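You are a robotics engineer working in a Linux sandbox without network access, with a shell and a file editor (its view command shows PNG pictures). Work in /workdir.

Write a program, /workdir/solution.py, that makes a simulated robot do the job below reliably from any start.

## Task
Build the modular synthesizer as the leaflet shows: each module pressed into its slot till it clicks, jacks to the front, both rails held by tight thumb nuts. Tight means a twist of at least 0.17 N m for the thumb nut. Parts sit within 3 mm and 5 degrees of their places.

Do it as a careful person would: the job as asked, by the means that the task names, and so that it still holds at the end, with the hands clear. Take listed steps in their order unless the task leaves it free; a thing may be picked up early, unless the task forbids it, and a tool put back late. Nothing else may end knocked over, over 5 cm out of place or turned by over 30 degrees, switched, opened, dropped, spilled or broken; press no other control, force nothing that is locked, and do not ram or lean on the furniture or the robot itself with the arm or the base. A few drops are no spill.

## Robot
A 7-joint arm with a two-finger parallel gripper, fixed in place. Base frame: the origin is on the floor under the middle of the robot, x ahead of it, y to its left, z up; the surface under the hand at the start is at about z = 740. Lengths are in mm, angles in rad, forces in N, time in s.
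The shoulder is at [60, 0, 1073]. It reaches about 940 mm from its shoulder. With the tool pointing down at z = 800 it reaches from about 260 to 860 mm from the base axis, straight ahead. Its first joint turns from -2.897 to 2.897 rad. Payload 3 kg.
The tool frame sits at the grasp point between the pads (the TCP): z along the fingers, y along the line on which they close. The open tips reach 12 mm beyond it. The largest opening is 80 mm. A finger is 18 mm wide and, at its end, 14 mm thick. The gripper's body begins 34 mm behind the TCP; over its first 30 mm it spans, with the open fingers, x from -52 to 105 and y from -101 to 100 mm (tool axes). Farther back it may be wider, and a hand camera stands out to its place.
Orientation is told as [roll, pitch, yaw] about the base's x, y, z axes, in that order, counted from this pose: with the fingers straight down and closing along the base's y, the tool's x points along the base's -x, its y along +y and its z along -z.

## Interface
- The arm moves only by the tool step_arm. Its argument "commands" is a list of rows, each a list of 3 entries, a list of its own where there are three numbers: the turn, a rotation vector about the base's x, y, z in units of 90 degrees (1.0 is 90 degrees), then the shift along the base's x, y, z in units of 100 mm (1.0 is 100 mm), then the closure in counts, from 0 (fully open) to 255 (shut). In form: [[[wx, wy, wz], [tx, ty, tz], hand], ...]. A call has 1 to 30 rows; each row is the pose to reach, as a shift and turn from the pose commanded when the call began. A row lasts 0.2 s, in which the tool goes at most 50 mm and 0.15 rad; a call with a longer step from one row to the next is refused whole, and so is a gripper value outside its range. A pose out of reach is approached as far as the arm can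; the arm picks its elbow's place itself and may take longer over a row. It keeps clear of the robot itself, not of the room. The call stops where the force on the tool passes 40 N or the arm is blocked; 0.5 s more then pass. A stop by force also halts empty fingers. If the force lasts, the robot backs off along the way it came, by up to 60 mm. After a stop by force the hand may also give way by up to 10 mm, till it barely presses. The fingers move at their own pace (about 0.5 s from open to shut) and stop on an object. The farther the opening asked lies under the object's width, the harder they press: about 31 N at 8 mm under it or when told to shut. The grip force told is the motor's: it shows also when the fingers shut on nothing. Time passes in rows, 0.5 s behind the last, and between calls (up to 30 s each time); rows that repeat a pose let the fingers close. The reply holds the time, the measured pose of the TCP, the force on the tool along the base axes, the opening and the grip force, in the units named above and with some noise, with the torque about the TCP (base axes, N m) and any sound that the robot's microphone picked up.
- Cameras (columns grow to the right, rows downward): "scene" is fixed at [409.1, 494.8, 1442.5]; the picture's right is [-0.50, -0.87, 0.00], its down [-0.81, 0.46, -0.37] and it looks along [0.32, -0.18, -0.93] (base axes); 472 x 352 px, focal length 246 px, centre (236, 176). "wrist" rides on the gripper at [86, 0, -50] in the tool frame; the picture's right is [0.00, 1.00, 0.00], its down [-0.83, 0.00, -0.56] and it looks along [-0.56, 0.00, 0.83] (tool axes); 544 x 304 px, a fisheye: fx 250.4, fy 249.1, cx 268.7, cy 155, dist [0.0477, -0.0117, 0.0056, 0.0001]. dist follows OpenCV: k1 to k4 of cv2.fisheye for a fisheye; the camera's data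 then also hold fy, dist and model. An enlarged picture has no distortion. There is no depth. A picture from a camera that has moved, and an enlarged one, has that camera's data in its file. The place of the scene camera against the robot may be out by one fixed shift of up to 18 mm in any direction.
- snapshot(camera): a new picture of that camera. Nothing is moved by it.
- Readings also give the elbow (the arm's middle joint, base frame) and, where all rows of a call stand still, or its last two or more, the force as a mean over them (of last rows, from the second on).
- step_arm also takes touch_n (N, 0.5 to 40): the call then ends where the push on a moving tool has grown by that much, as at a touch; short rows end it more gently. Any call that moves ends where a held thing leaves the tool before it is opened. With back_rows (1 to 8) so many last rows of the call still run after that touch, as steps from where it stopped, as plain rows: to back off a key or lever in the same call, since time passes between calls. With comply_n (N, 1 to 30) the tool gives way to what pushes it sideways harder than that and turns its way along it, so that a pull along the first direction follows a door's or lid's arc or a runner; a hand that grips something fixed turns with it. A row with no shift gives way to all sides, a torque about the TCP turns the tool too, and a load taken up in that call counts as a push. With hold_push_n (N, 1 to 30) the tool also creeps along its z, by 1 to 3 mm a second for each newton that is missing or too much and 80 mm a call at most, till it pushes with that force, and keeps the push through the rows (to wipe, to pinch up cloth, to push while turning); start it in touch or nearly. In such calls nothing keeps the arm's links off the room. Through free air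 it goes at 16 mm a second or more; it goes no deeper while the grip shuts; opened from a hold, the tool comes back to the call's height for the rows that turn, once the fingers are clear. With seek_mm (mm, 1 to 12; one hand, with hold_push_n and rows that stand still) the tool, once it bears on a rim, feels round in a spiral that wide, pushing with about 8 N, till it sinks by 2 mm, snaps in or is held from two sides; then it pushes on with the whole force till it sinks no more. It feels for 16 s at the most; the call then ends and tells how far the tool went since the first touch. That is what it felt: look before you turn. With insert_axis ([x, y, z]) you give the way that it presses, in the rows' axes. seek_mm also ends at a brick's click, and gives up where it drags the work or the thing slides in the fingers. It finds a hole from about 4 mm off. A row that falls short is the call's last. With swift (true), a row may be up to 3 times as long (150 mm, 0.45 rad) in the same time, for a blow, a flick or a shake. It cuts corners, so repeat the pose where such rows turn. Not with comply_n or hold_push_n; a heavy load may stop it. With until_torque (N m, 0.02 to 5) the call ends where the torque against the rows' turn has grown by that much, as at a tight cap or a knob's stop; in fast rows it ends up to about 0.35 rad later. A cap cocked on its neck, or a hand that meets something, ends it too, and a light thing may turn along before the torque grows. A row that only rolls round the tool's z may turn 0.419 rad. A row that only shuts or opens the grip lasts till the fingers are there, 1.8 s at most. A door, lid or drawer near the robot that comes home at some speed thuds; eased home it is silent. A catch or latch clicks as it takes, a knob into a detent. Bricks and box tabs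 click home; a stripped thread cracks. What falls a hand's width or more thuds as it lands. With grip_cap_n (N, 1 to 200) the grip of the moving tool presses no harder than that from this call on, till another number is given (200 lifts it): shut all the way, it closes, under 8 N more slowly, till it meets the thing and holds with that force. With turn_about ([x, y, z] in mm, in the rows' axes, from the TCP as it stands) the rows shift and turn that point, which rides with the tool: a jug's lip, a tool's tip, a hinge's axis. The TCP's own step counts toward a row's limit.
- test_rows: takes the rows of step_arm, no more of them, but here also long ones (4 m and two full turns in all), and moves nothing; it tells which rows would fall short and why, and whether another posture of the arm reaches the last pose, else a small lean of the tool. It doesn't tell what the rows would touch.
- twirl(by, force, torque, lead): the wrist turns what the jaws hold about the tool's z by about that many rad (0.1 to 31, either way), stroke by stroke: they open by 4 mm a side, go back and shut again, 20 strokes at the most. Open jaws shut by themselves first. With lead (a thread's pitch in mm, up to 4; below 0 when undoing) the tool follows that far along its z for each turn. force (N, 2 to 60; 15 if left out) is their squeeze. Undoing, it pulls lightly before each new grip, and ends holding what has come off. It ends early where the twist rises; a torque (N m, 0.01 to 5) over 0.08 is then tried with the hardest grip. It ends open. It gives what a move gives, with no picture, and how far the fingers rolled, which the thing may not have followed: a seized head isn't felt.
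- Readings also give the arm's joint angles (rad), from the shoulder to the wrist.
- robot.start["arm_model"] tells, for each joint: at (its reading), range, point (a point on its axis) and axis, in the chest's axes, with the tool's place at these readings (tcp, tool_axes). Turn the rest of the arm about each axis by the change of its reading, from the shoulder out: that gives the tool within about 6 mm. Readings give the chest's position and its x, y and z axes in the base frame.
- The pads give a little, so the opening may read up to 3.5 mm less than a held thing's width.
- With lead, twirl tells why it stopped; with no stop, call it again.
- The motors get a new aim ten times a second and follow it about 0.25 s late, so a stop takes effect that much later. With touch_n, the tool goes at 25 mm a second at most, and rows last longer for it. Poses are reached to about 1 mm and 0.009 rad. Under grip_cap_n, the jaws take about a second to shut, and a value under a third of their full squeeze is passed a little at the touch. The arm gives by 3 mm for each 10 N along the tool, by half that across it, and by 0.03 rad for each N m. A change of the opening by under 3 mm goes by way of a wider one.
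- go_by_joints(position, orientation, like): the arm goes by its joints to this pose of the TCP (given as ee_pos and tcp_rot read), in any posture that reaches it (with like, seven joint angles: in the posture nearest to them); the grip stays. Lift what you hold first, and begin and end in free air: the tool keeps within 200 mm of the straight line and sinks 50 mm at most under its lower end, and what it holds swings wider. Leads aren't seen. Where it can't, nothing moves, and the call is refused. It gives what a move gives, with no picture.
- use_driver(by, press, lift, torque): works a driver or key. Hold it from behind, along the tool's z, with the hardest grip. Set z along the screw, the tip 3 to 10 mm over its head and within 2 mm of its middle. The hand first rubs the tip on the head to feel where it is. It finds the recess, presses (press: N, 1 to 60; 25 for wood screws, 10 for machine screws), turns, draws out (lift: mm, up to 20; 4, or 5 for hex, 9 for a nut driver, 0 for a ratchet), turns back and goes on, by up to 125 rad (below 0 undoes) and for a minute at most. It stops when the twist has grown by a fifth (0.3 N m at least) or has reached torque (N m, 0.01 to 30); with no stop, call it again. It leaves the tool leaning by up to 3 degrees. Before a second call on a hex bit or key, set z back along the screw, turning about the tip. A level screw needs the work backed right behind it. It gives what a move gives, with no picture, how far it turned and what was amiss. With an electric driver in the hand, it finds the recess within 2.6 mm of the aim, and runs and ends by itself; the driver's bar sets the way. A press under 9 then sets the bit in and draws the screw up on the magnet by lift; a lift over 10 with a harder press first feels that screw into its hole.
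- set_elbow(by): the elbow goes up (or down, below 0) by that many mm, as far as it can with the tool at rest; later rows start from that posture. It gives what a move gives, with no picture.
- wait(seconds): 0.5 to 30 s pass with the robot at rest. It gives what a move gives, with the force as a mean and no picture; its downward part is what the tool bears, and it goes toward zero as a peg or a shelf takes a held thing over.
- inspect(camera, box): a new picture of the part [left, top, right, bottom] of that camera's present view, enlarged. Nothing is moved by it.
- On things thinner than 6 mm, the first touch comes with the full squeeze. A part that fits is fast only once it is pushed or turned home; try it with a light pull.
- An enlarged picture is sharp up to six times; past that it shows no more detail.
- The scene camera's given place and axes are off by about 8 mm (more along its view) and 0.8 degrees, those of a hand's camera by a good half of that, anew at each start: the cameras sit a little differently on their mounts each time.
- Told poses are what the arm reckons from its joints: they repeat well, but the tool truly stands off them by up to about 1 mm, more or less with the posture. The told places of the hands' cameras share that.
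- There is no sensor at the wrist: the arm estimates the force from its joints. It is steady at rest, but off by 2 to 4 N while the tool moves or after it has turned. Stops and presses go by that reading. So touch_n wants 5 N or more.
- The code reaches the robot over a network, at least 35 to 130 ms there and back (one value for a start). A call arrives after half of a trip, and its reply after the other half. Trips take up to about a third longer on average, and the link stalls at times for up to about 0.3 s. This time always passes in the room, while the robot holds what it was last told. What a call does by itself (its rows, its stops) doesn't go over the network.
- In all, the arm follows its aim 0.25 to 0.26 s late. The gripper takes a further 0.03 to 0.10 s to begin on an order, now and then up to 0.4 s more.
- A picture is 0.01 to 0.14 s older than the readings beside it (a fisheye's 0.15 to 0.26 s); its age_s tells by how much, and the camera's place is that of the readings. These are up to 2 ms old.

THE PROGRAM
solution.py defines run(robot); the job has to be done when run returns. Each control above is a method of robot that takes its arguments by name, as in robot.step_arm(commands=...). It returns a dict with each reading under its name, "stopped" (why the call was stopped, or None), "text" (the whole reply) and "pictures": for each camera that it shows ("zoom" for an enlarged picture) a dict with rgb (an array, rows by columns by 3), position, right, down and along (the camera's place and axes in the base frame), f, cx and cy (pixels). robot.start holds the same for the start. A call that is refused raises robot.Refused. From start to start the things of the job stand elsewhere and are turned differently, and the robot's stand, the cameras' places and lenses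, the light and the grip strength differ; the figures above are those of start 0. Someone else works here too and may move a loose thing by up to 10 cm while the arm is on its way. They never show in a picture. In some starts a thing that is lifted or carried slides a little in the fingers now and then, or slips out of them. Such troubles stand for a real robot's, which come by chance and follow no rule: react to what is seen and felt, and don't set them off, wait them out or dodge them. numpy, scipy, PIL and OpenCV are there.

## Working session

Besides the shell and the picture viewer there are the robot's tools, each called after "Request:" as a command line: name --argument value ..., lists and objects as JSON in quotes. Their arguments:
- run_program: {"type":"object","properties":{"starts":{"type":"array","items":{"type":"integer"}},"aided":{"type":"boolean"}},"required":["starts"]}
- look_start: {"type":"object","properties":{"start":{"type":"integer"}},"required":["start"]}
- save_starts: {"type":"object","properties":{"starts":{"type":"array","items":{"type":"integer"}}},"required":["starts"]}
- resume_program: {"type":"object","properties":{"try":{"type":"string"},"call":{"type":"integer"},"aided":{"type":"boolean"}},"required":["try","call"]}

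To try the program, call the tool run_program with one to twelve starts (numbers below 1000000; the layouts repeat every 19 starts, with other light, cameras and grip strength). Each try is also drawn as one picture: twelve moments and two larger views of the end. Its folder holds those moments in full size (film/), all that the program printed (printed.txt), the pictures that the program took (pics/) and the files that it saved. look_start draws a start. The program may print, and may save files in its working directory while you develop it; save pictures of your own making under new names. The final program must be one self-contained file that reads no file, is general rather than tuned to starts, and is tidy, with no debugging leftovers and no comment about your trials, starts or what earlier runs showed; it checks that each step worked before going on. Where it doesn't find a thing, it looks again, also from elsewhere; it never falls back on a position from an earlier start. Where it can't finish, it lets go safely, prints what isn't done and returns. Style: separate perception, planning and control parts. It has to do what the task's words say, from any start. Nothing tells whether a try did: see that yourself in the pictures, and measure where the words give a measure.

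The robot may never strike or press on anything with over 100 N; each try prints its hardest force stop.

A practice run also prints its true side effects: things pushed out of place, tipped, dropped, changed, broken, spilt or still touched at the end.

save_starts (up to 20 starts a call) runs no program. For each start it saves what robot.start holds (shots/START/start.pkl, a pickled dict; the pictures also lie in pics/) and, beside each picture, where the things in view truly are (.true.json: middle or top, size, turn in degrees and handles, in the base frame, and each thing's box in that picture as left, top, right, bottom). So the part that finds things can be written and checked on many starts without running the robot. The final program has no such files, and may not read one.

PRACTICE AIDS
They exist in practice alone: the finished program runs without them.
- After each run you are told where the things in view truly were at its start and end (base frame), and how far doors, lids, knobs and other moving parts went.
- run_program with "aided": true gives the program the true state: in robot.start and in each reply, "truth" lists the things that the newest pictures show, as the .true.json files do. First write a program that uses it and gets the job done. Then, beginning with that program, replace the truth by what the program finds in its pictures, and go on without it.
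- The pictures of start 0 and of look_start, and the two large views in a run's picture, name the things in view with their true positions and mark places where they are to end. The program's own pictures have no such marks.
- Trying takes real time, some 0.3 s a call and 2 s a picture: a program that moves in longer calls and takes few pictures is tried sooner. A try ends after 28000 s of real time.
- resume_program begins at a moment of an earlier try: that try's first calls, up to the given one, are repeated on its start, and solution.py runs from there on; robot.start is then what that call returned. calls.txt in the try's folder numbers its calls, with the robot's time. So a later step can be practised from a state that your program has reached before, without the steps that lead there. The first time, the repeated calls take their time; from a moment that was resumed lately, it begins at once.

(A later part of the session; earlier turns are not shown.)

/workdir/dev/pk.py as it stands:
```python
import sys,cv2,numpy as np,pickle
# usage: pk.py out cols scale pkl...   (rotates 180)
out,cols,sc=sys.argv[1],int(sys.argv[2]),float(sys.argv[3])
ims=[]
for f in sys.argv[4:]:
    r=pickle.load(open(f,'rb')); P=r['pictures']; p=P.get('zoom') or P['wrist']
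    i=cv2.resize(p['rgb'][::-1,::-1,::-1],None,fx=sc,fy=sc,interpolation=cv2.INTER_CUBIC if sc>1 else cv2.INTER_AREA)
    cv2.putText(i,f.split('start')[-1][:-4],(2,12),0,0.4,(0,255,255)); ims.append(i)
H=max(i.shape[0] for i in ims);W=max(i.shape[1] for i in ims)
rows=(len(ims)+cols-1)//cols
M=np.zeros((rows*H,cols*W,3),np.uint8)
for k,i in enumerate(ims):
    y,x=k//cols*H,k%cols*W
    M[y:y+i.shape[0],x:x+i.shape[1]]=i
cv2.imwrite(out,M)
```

Request:
run_program --starts '[40,44,50,56]' --aided true

```text
start 40: the program ran to its end; ended at 47 s after 49 calls; force stops 0; side effects: none; picture: runs/015_start40/film.png
truly, at the start (base frame, mm): clamp rail middle [606.0, 160.0, 766.0], turned -90.0 degrees; clamp rail middle [558.0, 160.0, 766.0], turned -90.0 degrees; oscillator module middle [680.0, -105.0, 786.0], turned -90.0 degrees; noise module middle [680.0, 490.0, 786.0], turned -90.0 degrees; filter module middle [680.0, 425.0, 786.0], turned -90.0 degrees; envelope module middle [686.0, 342.0, 786.0], turned -98.0 degrees; delay module middle [680.0, -170.0, 786.0], turned -90.0 degrees; output module middle [680.0, -40.0, 786.0], turned -90.0 degrees; thumb nut middle [778.0, 428.0, 760.0], turned 71.0 degrees; thumb nut middle [795.0, -40.0, 760.0], turned -90.0 degrees; thumb nut middle [795.0, -110.0, 760.0], turned -90.0 degrees
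truly, at the end (base frame, mm): clamp rail middle [606.0, 160.0, 766.0], turned -90.0 degrees; clamp rail middle [558.0, 160.0, 766.0], turned -90.0 degrees; oscillator module middle [680.0, -105.0, 786.0], turned -90.0 degrees; noise module middle [680.0, 490.0, 786.0], turned -90.0 degrees; filter module middle [680.0, 425.0, 786.0], turned -90.0 degrees; envelope module middle [686.0, 342.0, 786.0], turned -98.0 degrees; delay module middle [680.0, -170.0, 786.0], turned -90.0 degrees; output module middle [680.0, -40.0, 786.0], turned -90.0 degrees; thumb nut middle [778.0, 428.0, 760.0], turned 71.0 degrees; thumb nut middle [795.0, 360.0, 760.0], turned -90.0 degrees; thumb nut middle [795.0, -40.0, 760.0], turned -90.0 degrees; thumb nut middle [795.0, -110.0, 760.0], turned -90.0 degrees; module case middle [732.0, 160.0, 790.0], turned -90.0 degrees; grey kit board middle [680.0, 160.0, 753.0], turned -90.0 degrees; synthesizer leaflet middle [958.0, 170.0, 873.0], turned -93.0 degrees
0.0, 300.0, 26.0], 'yaw': -90.0, 'tilt': 0, 'foot_top_z': [740.0, 766.0]}, {'name': 'synthesizer leaflet', 'centre': [958.0, 170.0, 873.0], 'size': [420.0, 193.0, 265.0], 'yaw': -93.0, 'tilt': 0, 'foot_top_z': [740.0, 1005.0]}], 'pictures': {}}
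{'stopped': None, 'text': 'every row is in reach', 'every row is in reach': '', 'truth': [{'name': 'clamp rail', 'centre': [606.0, 160.0, 766.0], 'size': [280.0, 16.0, 8.0], 'yaw': -90.0, 'tilt': 0, 'foot_top_z': [762.0, 770.0]}, {'name': 'clamp rail', 'centre': [558.0, 160.0, 766.0], 'size': [280.0, 16.0, 8.0], 'yaw': -90.0, 'tilt': 0, 'foot_top_z': [762.0, 770.0]}, {'name': 'oscillator module', 'centre': [680.0, -105.0, 786.0], 'size': [38.0, 133.0, 64.0], 'yaw': -90.0, 'tilt': 0, 'foot_top_z': [754.0, 818.0]}, {'name': 'noise module', 'centre': [680.0, 490.0, 786.0], 'size': [38.0, 133.0, 64.0], 'yaw': -90.0, 'tilt': 0, 'foot_top_z': [754.0, 818.0]}, {'name': 'filter module', 'centre': [680.0, 425.0, 786.0], 'size': [38.0, 133.0, 64.0], 'yaw': -90.0, 'tilt': 0, 'foot_top_z': [754.0, 818.0]}, {'name': 'envelope module', 'centre': [686.0, 342.0, 786.0], 'size': [38.0, 133.0, 64.0], 'yaw': -98.0, 'tilt': 0, 'foot_top_z': [754.0, 818.0]}, {'name': 'delay module', 'centre': [680.0, -170.0, 786.0], 'size': [38.0, 133.0, 64.0], 'yaw': -90.0, 'tilt': 0, 'foot_top_z': [754.0, 818.0]}, {'name': 'output module', 'centre': [680.0, -40.0, 786.0], 'size': [38.0, 133.0, 64.0], 'yaw': -90.0, 'tilt': 0, 'foot_top_z': [754.0, 818.0]}, {'name': 'thumb nut', 'centre': [778.0, 428.0, 760.0], 'size': [25.0, 25.0, 13.0], 'yaw': 71.0, 'tilt': 0, 'foot_top_z': [754.0, 767.0]}, {'name': 'thumb nut', 'centre': [795.0, 360.0, 760.0], 'size': [25.0, 25.0, 13.0], 'yaw': -90.0, 'tilt': 0, 'foot_top_z': [754.0, 767.0]}, {'name': 'thumb nut', 'centre': [795.0, -40.0, 760.0], 'size': [25.0, 25.0, 13.0], 'yaw': -90.0, 'tilt': 0, 'foot_top_z': [754.0, 767.0]}, {'name': 'thumb nut', 'centre': [795.0, -110.0, 760.0], 'size': [25.0, 25.0, 13.0], 'yaw': -90.0, 'tilt': 0, 'foot_top_z': [754.0, 767.0]}, {'name':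 'module case', 'centre': [732.0, 160.0, 790.0], 'size': [280.0, 156.0, 73.0], 'yaw': -90.0, 'tilt': 0, 'foot_top_z': [754.0, 827.0]}, {'name': 'grey kit board', 'centre': [680.0, 160.0, 753.0], 'size': [760.0, 300.0, 26.0], 'yaw': -90.0, 'tilt': 0, 'foot_top_z': [740.0, 766.0]}, {'name': 'synthesizer leaflet', 'centre': [958.0, 170.0, 873.0], 'size': [420.0, 193.0, 265.0], 'yaw': -93.0, 'tilt': 0, 'foot_top_z': [740.0, 1005.0]}], 'pictures': {}}

start 44: the program ran to its end; ended at 46 s after 47 calls; force stops 0; side effects: none; picture: runs/015_start44/film.png
truly, at the start (base frame, mm): clamp rail middle [506.0, 210.0, 766.0], turned -90.0 degrees; clamp rail middle [458.0, 210.0, 766.0], turned -90.0 degrees; oscillator module middle [580.0, -55.0, 786.0], turned -90.0 degrees; noise module middle [580.0, 540.0, 786.0], turned -90.0 degrees; filter module middle [580.0, 475.0, 786.0], turned -90.0 degrees; envelope module middle [580.0, 410.0, 786.0], turned -90.0 degrees; delay module middle [580.0, -120.0, 786.0], turned -90.0 degrees; output module middle [580.0, 10.0, 786.0], turned -90.0 degrees; thumb nut middle [695.0, 480.0, 760.0], turned -90.0 degrees; thumb nut middle [695.0, 410.0, 760.0], turned -90.0 degrees; thumb nut middle [695.0, 10.0, 760.0], turned -90.0 degrees; thumb nut middle [688.0, -79.0, 760.0], turned 138.0 degrees; grey kit board middle [580.0, 210.0, 753.0], turned -90.0 degrees; module case middle [632.0, 210.0, 790.0], turned -90.0 degrees
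truly, at the end (base frame, mm): clamp rail middle [506.0, 210.0, 766.0], turned -90.0 degrees; clamp rail middle [458.0, 210.0, 766.0], turned -90.0 degrees; oscillator module middle [580.0, -55.0, 786.0], turned -90.0 degrees; noise module middle [580.0, 540.0, 786.0], turned -90.0 degrees; filter module middle [580.0, 475.0, 786.0], turned -90.0 degrees; envelope module middle [580.0, 410.0, 786.0], turned -90.0 degrees; delay module middle [580.0, -120.0, 786.0], turned -90.0 degrees; output module middle [580.0, 10.0, 786.0], turned -90.0 degrees; thumb nut middle [695.0, 480.0, 760.0], turned -90.0 degrees; thumb nut middle [695.0, 410.0, 760.0], turned -90.0 degrees; thumb nut middle [695.0, 10.0, 760.0], turned -90.0 degrees; thumb nut middle [688.0, -79.0, 760.0], turned 138.0 degrees; module case middle [632.0, 210.0, 790.0], turned -90.0 degrees; grey kit board middle [580.0, 210.0, 753.0], turned -90.0 degrees; synthesizer leaflet middle [862.0, 198.0, 873.0], turned -95.0 degrees

start 50: the program ran to its end; ended at 47 s after 47 calls; force stops 0; side effects: none; picture: runs/015_start50/film.png
truly, at the start (base frame, mm): clamp rail middle [506.0, 210.0, 766.0], turned -90.0 degrees; clamp rail middle [458.0, 210.0, 766.0], turned -90.0 degrees; oscillator module middle [580.0, -55.0, 786.0], turned -90.0 degrees; noise module middle [580.0, 540.0, 786.0], turned -90.0 degrees; filter module middle [580.0, 475.0, 786.0], turned -90.0 degrees; envelope module middle [580.0, 410.0, 786.0], turned -90.0 degrees; delay module middle [580.0, -120.0, 786.0], turned -90.0 degrees; output module middle [572.0, 18.0, 786.0], turned -103.0 degrees; thumb nut middle [695.0, 480.0, 760.0], turned -90.0 degrees; thumb nut middle [703.0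, 426.0, 760.0], turned 177.0 degrees; thumb nut middle [711.0, 2.0, 760.0], turned -102.0 degrees; thumb nut middle [695.0, -60.0, 760.0], turned -90.0 degrees; module case middle [632.0, 210.0, 790.0], turned -90.0 degrees; grey kit board middle [580.0, 210.0, 753.0], turned -90.0 degrees
truly, at the end (base frame, mm): clamp rail middle [506.0, 210.0, 766.0], turned -90.0 degrees; clamp rail middle [458.0, 210.0, 766.0], turned -90.0 degrees; oscillator module middle [580.0, -55.0, 786.0], turned -90.0 degrees; noise module middle [580.0, 540.0, 786.0], turned -90.0 degrees; filter module middle [580.0, 475.0, 786.0], turned -90.0 degrees; envelope module middle [580.0, 410.0, 786.0], turned -90.0 degrees; delay module middle [580.0, -120.0, 786.0], turned -90.0 degrees; output module middle [572.0, 18.0, 786.0], turned -103.0 degrees; thumb nut middle [695.0, 480.0, 760.0], turned -90.0 degrees; thumb nut middle [703.0, 426.0, 760.0], turned 177.0 degrees; thumb nut middle [711.0, 2.0, 760.0], turned -102.0 degrees; thumb nut middle [695.0, -60.0, 760.0], turned -90.0 degrees; module case middle [632.0, 210.0, 790.0], turned -90.0 degrees; grey kit board middle [580.0, 210.0, 753.0], turned -90.0 degrees; synthesizer leaflet middle [868.0, 296.0, 873.0], turned -92.0 degrees

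start 56: the program ran to its end; ended at 48 s after 47 calls; force stops 0; side effects: none; picture: runs/015_start56/film.png
truly, at the start (base frame, mm): clamp rail middle [556.0, 110.0, 766.0], turned -90.0 degrees; clamp rail middle [508.0, 110.0, 766.0], turned -90.0 degrees; oscillator module middle [630.0, -155.0, 786.0], turned -90.0 degrees; noise module middle [630.0, 440.0, 786.0], turned -90.0 degrees; filter module middle [630.0, 375.0, 786.0], turned -90.0 degrees; envelope module middle [630.0, 310.0, 786.0], turned -90.0 degrees; delay module middle [614.0, -232.0, 786.0], turned 68.0 degrees; output module middle [630.0, -90.0, 786.0], turned -90.0 degrees; thumb nut middle [745.0, 380.0, 760.0], turned -90.0 degrees; thumb nut middle [745.0, 310.0, 760.0], turned -90.0 degrees; thumb nut middle [745.0, -90.0, 760.0], turned -90.0 degrees; thumb nut middle [745.0, -160.0, 760.0], turned -90.0 degrees; grey kit board middle [630.0, 110.0, 753.0], turned -90.0 degrees; module case middle [682.0, 110.0, 790.0], turned -90.0 degrees
truly, at the end (base frame, mm): clamp rail middle [556.0, 110.0, 766.0], turned -90.0 degrees; clamp rail middle [508.0, 110.0, 766.0], turned -90.0 degrees; oscillator module middle [630.0, -155.0, 786.0], turned -90.0 degrees; noise module middle [630.0, 440.0, 786.0], turned -90.0 degrees; filter module middle [630.0, 375.0, 786.0], turned -90.0 degrees; envelope module middle [565.0, 318.0, 786.0], turned -90.0 degrees; delay module middle [614.0, -232.0, 786.0], turned 68.0 degrees; output module middle [630.0, -90.0, 786.0], turned -90.0 degrees; thumb nut middle [745.0, 380.0, 760.0], turned -90.0 degrees; thumb nut middle [745.0, 310.0, 760.0], turned -90.0 degrees; thumb nut middle [745.0, -90.0,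 760.0], turned -90.0 degrees; thumb nut middle [745.0, -160.0, 760.0], turned -90.0 degrees; module case middle [682.0, 110.0, 790.0], turned -90.0 degrees; grey kit board middle [630.0, 110.0, 753.0], turned -90.0 degrees; synthesizer leaflet middle [901.0, 37.0, 873.0], turned -91.0 degrees
```

```bash
cd /workdir; head -c 900 runs/015_start40/printed.txt; echo; python3 - <<'E'
import pickle,glob,os
for n in 'o c0 c1 c2 c3 c4 c5 c6 c7 f80 f40 f10 r mb ms mf k1 k2 k3'.split():
    r=pickle.load(open(f'runs/015_start56/{n}.pkl','rb')); print(n,r['pose']['time_s'],r['pose']['ee_pos'],r['pose']['finger_gap'],[t['centre'] for t in r['truth'] if 'envel' in t['name']])
E
python3 dev/pk.py /tmp/a.png 4 0.85 runs/015_start44/{c0,c1,c2,c3,c4,c6,f80,f80a,f40z,f10z,r,ra}.pkl
```

```text
{'stopped': None, 'text': 'would fall short: row 2, 3 (row 2: joint 7 at its end (1 is at the shoulder); short by 0.0 mm and 0.192 rad; no clear posture reaches the last pose from here)', 'would fall short': 'row 2, 3 (row 2: joint 7 at its end (1 is at the shoulder); short by 0.0 mm and 0.192 rad; no clear posture reaches the last pose from here)', 'truth': [{'name': 'clamp rail', 'centre': [606.0, 160.0, 766.0], 'size': [280.0, 16.0, 8.0], 'yaw': -90.0, 'tilt': 0, 'foot_top_z': [762.0, 770.0]}, {'name': 'clamp rail', 'centre': [558.0, 160.0, 766.0], 'size': [280.0, 16.0, 8.0], 'yaw': -90.0, 'tilt': 0, 'foot_top_z': [762.0, 770.0]}, {'name': 'oscillator module', 'centre': [680.0, -105.0, 786.0], 'size': [38.0, 133.0, 64.0], 'yaw': -90.0, 'tilt': 0, 'foot_top_z': [754.0, 818.0]}, {'name': 'noise module', 'centre': [680.0, 490.0, 786.0], 'size': [38.0, 133.0, 64.0], 'yaw': -90.0, 'tilt': 
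o 1.4 [539.8, 79.7, 1059.8] 80.2 [[630.0, 310.0, 786.0]]
c0 2.8 [591.1, 110.3, 1009.8] 80.2 [[630.0, 310.0, 786.0]]
c1 5.0 [621.6, 350.2, 949.8] 80.2 [[630.0, 310.0, 786.0]]
c2 7.2 [631.4, 240.0, 930.5] 80.2 [[630.0, 310.0, 786.0]]
c3 9.4 [652.0, 109.5, 930.3] 80.2 [[630.0, 310.0, 786.0]]
c4 11.6 [631.7, -20.4, 929.5] 80.2 [[630.0, 310.0, 786.0]]
c5 13.8 [621.1, -129.8, 949.7] 80.2 [[630.0, 310.0, 786.0]]
c6 15.9 [661.4, 50.2, 899.8] 80.2 [[630.0, 310.0, 786.0]]
c7 17.7 [661.5, 169.7, 899.6] 80.2 [[630.0, 310.0, 786.0]]
f80 20.0 [511.3, 349.7, 880.2] 80.2 [[565.0, 318.0, 786.0]]
f40 22.0 [511.2, 349.8, 880.2] 39.9 [[565.0, 318.0, 786.0]]
f10 23.8 [511.2, 349.8, 880.2] 9.9 [[565.0, 318.0, 786.0]]
r 26.3 [561.8, 109.3, 900.1] 79.8 [[565.0, 318.0, 786.0]]
mb 28.7 [636.6, 310.1, 859.8] 79.8 [[565.0, 318.0, 786.0]]
ms 31.5 [621.7, 279.9, 850.2] 79.8 [[565.0, 318.0, 786.0]]
mf 35.6 [531.3, 310.3, 789.9] 79.8 [[565.0, 318.0, 786.0]]
k1 38.8 [661.6, 209.7, 859.7] 79.8 [[565.0, 318.0, 786.0]]
k2 40.9 [661.9, 9.6, 860.6] 79.8 [[565.0, 318.0, 786.0]]
k3 44.3 [671.7, 169.8, 860.3] 79.8 [[565.0, 318.0, 786.0]]
```

View /tmp/a.png

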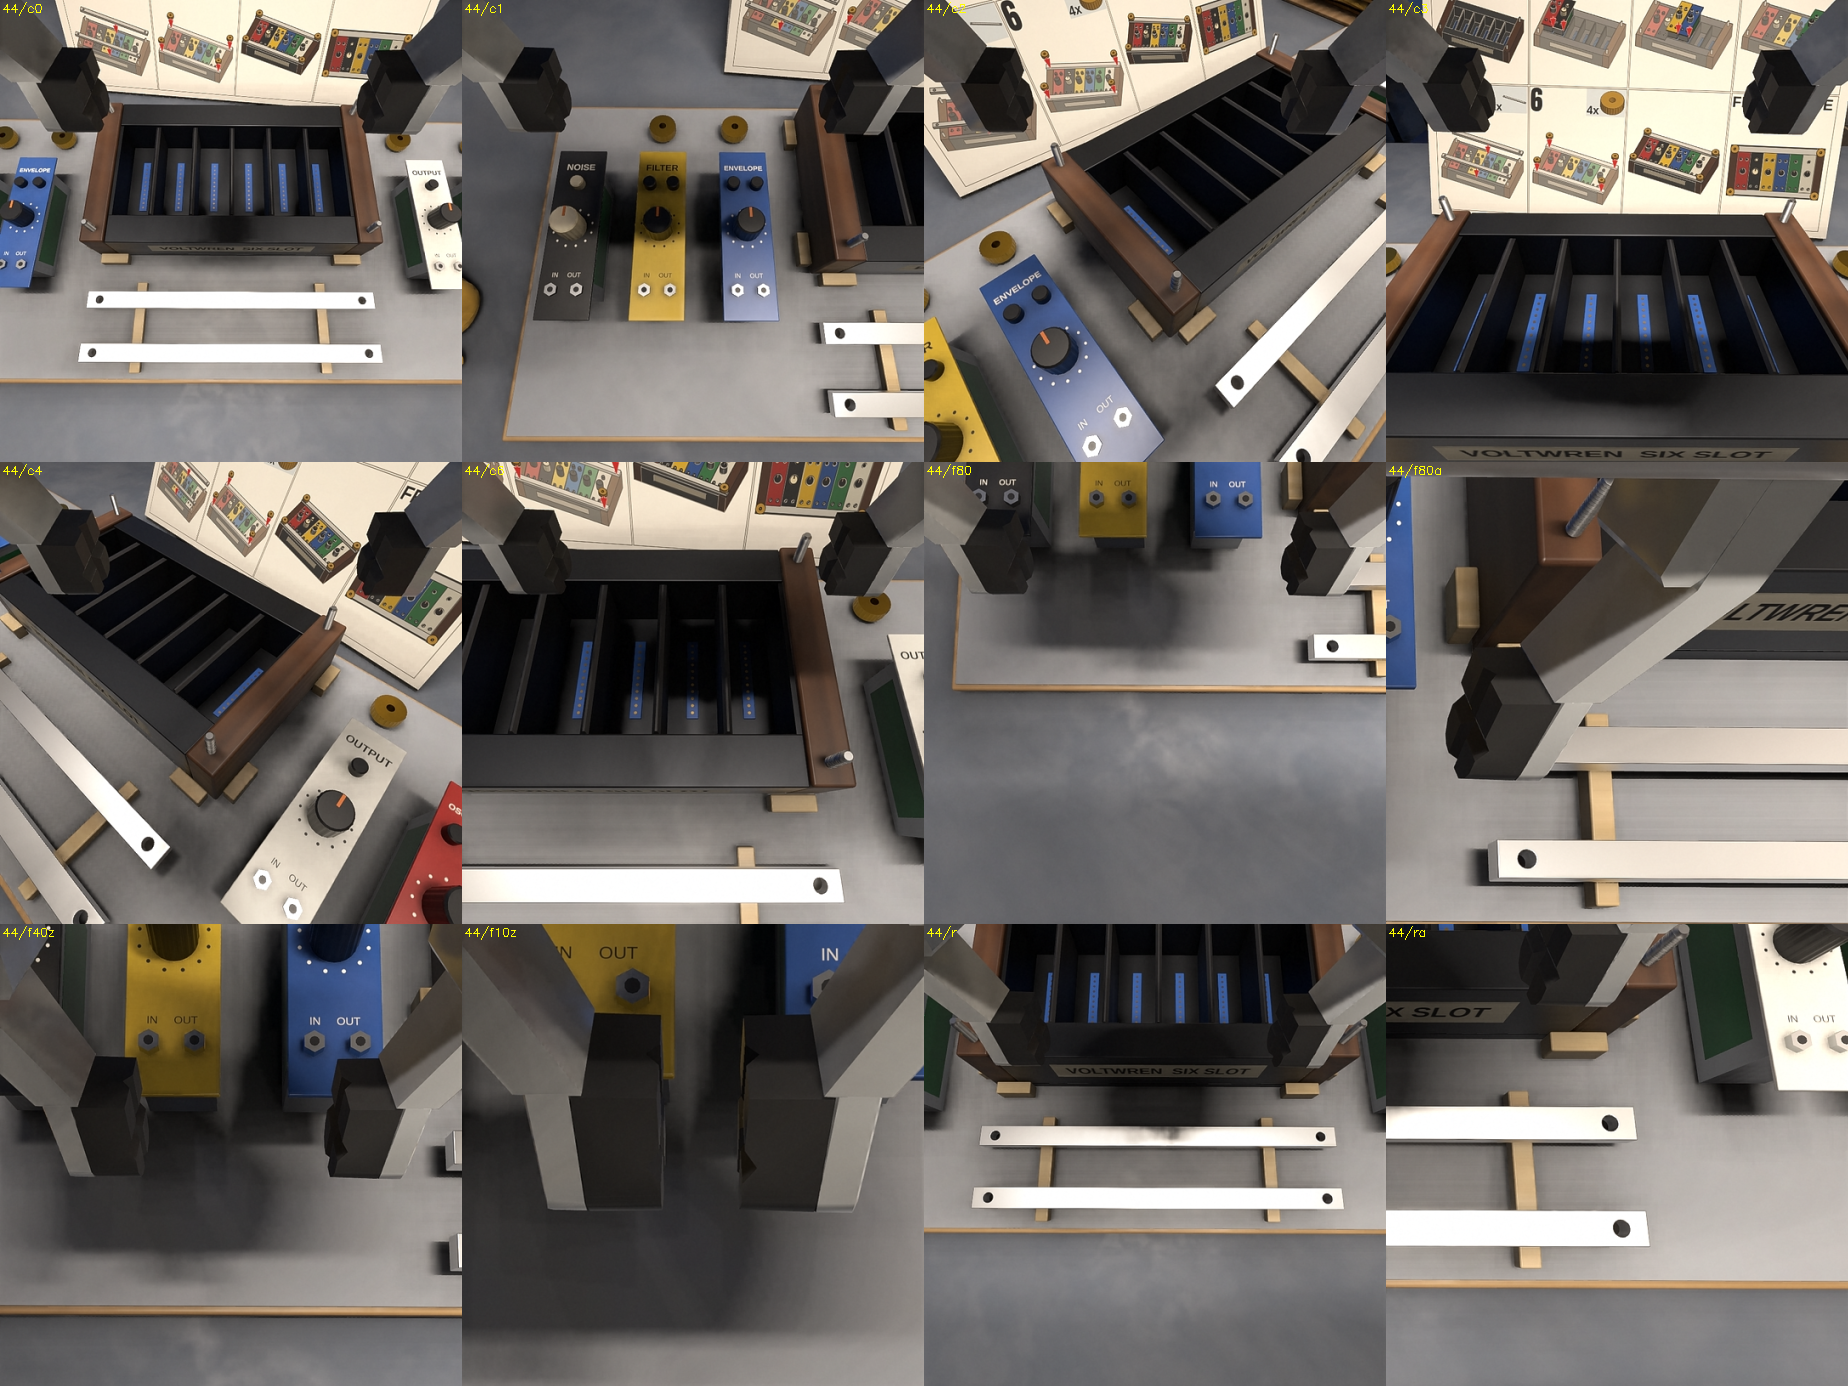

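```bash
cd /workdir; cat > src/10_geometry.py <<'E'
import itertools
from dataclasses import dataclass, field

import cv2
import numpy as np
from scipy.optimize import least_squares
from scipy.spatial.transform import Rotation

# ======================================================================== geometry

X, Y, Z = np.eye(3)


def pose(position=(0, 0, 0), rotation=None):
    matrix = np.eye(4)
    matrix[:3, 3] = position
    if rotation is not None:
        matrix[:3, :3] = rotation
    return matrix


def turn(vector):
    return Rotation.from_rotvec(vector).as_matrix()


def turn_vector(rotation):
    return Rotation.from_matrix(rotation).as_rotvec()


def inverse(frame):
    return pose(-frame[:3, 3] @ frame[:3, :3], frame[:3, :3].T)


def carry(frame, points):
    return np.asarray(points, float) @ frame[:3, :3].T + frame[:3, 3]


def shifted(frame, shift):
    return pose(frame[:3, 3] + shift, frame[:3, :3])


def length(vectors):
    return np.linalg.norm(vectors, axis=-1)


def unit(vectors):
    return vectors / np.maximum(length(vectors), 1e-9)[..., None]


def wrap(angle, period=2 * np.pi):
    return (angle + period / 2) % period - period / 2


def heading(frame):
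    return np.arctan2(frame[1, 0], frame[0, 0])


def tilt(frame):
    return np.arccos(np.clip(frame[2, 2], -1, 1))


def meeting_point(origins, directions):
    """The point nearest to a bundle of rays (leading axes are batches)."""
    across = np.eye(3) - directions[..., :, None] * directions[..., None, :]
    pull = (across @ origins[..., None]).sum(-3)
    return np.linalg.solve(across.sum(-3) + 1e-9 * np.eye(3), pull)[..., 0]

E
cat > dev/cal0.py <<'E'
import pickle,sys,time,glob
exec(open('src/10_geometry.py').read())
def load(f):
    r=pickle.load(open(f,'rb')); P=r['pictures']; p=P.get('zoom') or P['wrist']; return p,r
def told(p):
    R=np.c_[p['right'],p['down'],p['along']]; return pose(p['position'],Rotation.from_matrix(R).as_matrix())
def rays(p,px):
    xy=(px+.5-[p['cx'],p['cy']])/[p['f'],p.get('fy',p['f'])]
    if 'dist' in p: xy=cv2.fisheye.undistortPoints(xy[None],np.eye(3),p['dist'])[0]
    return unit(np.c_[xy,np.ones(len(xy))])
def calib(ps):
    sift=cv2.SIFT_create(1500,contrastThreshold=0.02,enable_precise_upscale=True)
    F=[]
    for p in ps:
        k,d=sift.detectAndCompute(p['rgb'],None); F.append((rays(p,np.array([x.pt for x in k])),np.sqrt(d/d.sum(1,keepdims=True))))
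    I=[];D=[]
    for i,j in itertools.combinations(range(len(ps)),2):
        for a,b in cv2.BFMatcher().knnMatch(F[i][1],F[j][1],2):
            if a.distance<.75*b.distance: I.append((i,j)); D.append((F[i][0][a.queryIdx],F[j][0][a.trainIdx]))
    I=np.array(I);D=np.array(D);T=np.array([told(p) for p in ps])
    def geo(v,I,D):
        C=(T@pose(v[:3],turn(v[3:])))[I]; o=C[...,:3,3]; d=(C[...,:3,:3]@D[...,None])[...,0]
        n=np.cross(d[:,0],d[:,1]); P=meeting_point(o,d); dep=((P[:,None]-o)*d).sum(-1)
        return ((o[:,1]-o[:,0])*unit(n)).sum(1)/length(dep)*400,P,dep,length(n)
    e,P,dep,s=geo(np.zeros(6),I,D); ok=(abs(e)<12)&(dep.min(1)>120)&(dep.max(1)<700)&(s>.12)
    I,D=I[ok],D[ok]; v=np.zeros(6)
    for sc in (3,1,.4):
        r=least_squares(lambda v:np.r_[geo(v,I,D)[0],v[:3]/5*.4,v[3:]/.01*.4],v,loss='cauchy',f_scale=sc,x_scale=[1,1,1,.003,.003,.003]); v=r.x
    e,P,dep,s=geo(v,I,D); ok=abs(e)<1
    sd=np.sqrt(np.diag(np.linalg.inv(r.jac.T@r.jac)))*e[ok].std()
    print(len(I),ok.sum(),e[ok].std().round(2),v[:3].round(2),np.degrees(v[3:]).round(2),'sd',sd[:3].round(2),np.degrees(sd[3:]).round(2))
    return v,P[ok]
if __name__=='__main__':
  for s in (40,44,50,56):
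    for names in (['c%d'%i for i in range(6)],['c%d'%i for i in range(8)],['c%d'%i for i in range(8)]+'f80 r mb ms mf k1 k2 k3'.split()):
        t=time.time(); calib([load(f'runs/015_start{s}/{n}.pkl')[0] for n in names])
    print(time.time()-t)
E
python3 dev/cal0.py;python3 dev/pk.py /tmp/a.png 3 1.1 runs/015_start44/{mb,ms,mf,k1,k2,k3}.pkl
```

```text
790 668 0.31 [ 9.61  0.26 -4.32] [-0.23 -0.48  0.08] sd [0.26 0.3  0.16] [0.02 0.04 0.02]
1526 1186 0.43 [ 7.9   0.16 -4.31] [-0.26 -0.26 -0.02] sd [0.26 0.33 0.18] [0.02 0.03 0.03]
1886 1356 0.46 [ 6.71  1.32 -4.47] [-0.25 -0.13 -0.08] sd [0.16 0.17 0.16] [0.02 0.02 0.02]
2.614786148071289
612 535 0.31 [-0.05  4.47  2.52] [ 0.58 -0.12 -0.43] sd [0.22 0.33 0.19] [0.03 0.03 0.02]
995 839 0.36 [1.33 4.79 1.99] [ 0.66 -0.33 -0.46] sd [0.18 0.26 0.13] [0.02 0.03 0.02]
1274 978 0.38 [0.97 4.41 2.19] [ 0.63 -0.28 -0.4 ] sd [0.13 0.17 0.11] [0.02 0.02 0.02]
2.035383939743042
630 562 0.3 [1.32 1.05 2.76] [-0.01 -0.11  0.27] sd [0.2  0.28 0.17] [0.03 0.03 0.01]
1017 885 0.3 [1.99 0.25 3.3 ] [-0.09 -0.21  0.27] sd [0.12 0.19 0.09] [0.02 0.02 0.01]
1370 1051 0.33 [1.79 0.6  3.2 ] [-0.07 -0.19  0.25] sd [0.1  0.13 0.09] [0.02 0.02 0.01]
2.2640771865844727
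1330 1204 0.27 [-0.41  1.25  0.73] [0.54 0.05 0.37] sd [0.09 0.15 0.1 ] [0.02 0.02 0.01]
2474 2248 0.25 [-0.15  1.26  0.84] [0.53 0.01 0.36] sd [0.06 0.09 0.05] [0.01 0.01 0.01]
2809 2431 0.27 [-0.35  1.2   0.8 ] [0.54 0.03 0.35] sd [0.06 0.09 0.05] [0.01 0.01 0.01]
3.313225746154785
```

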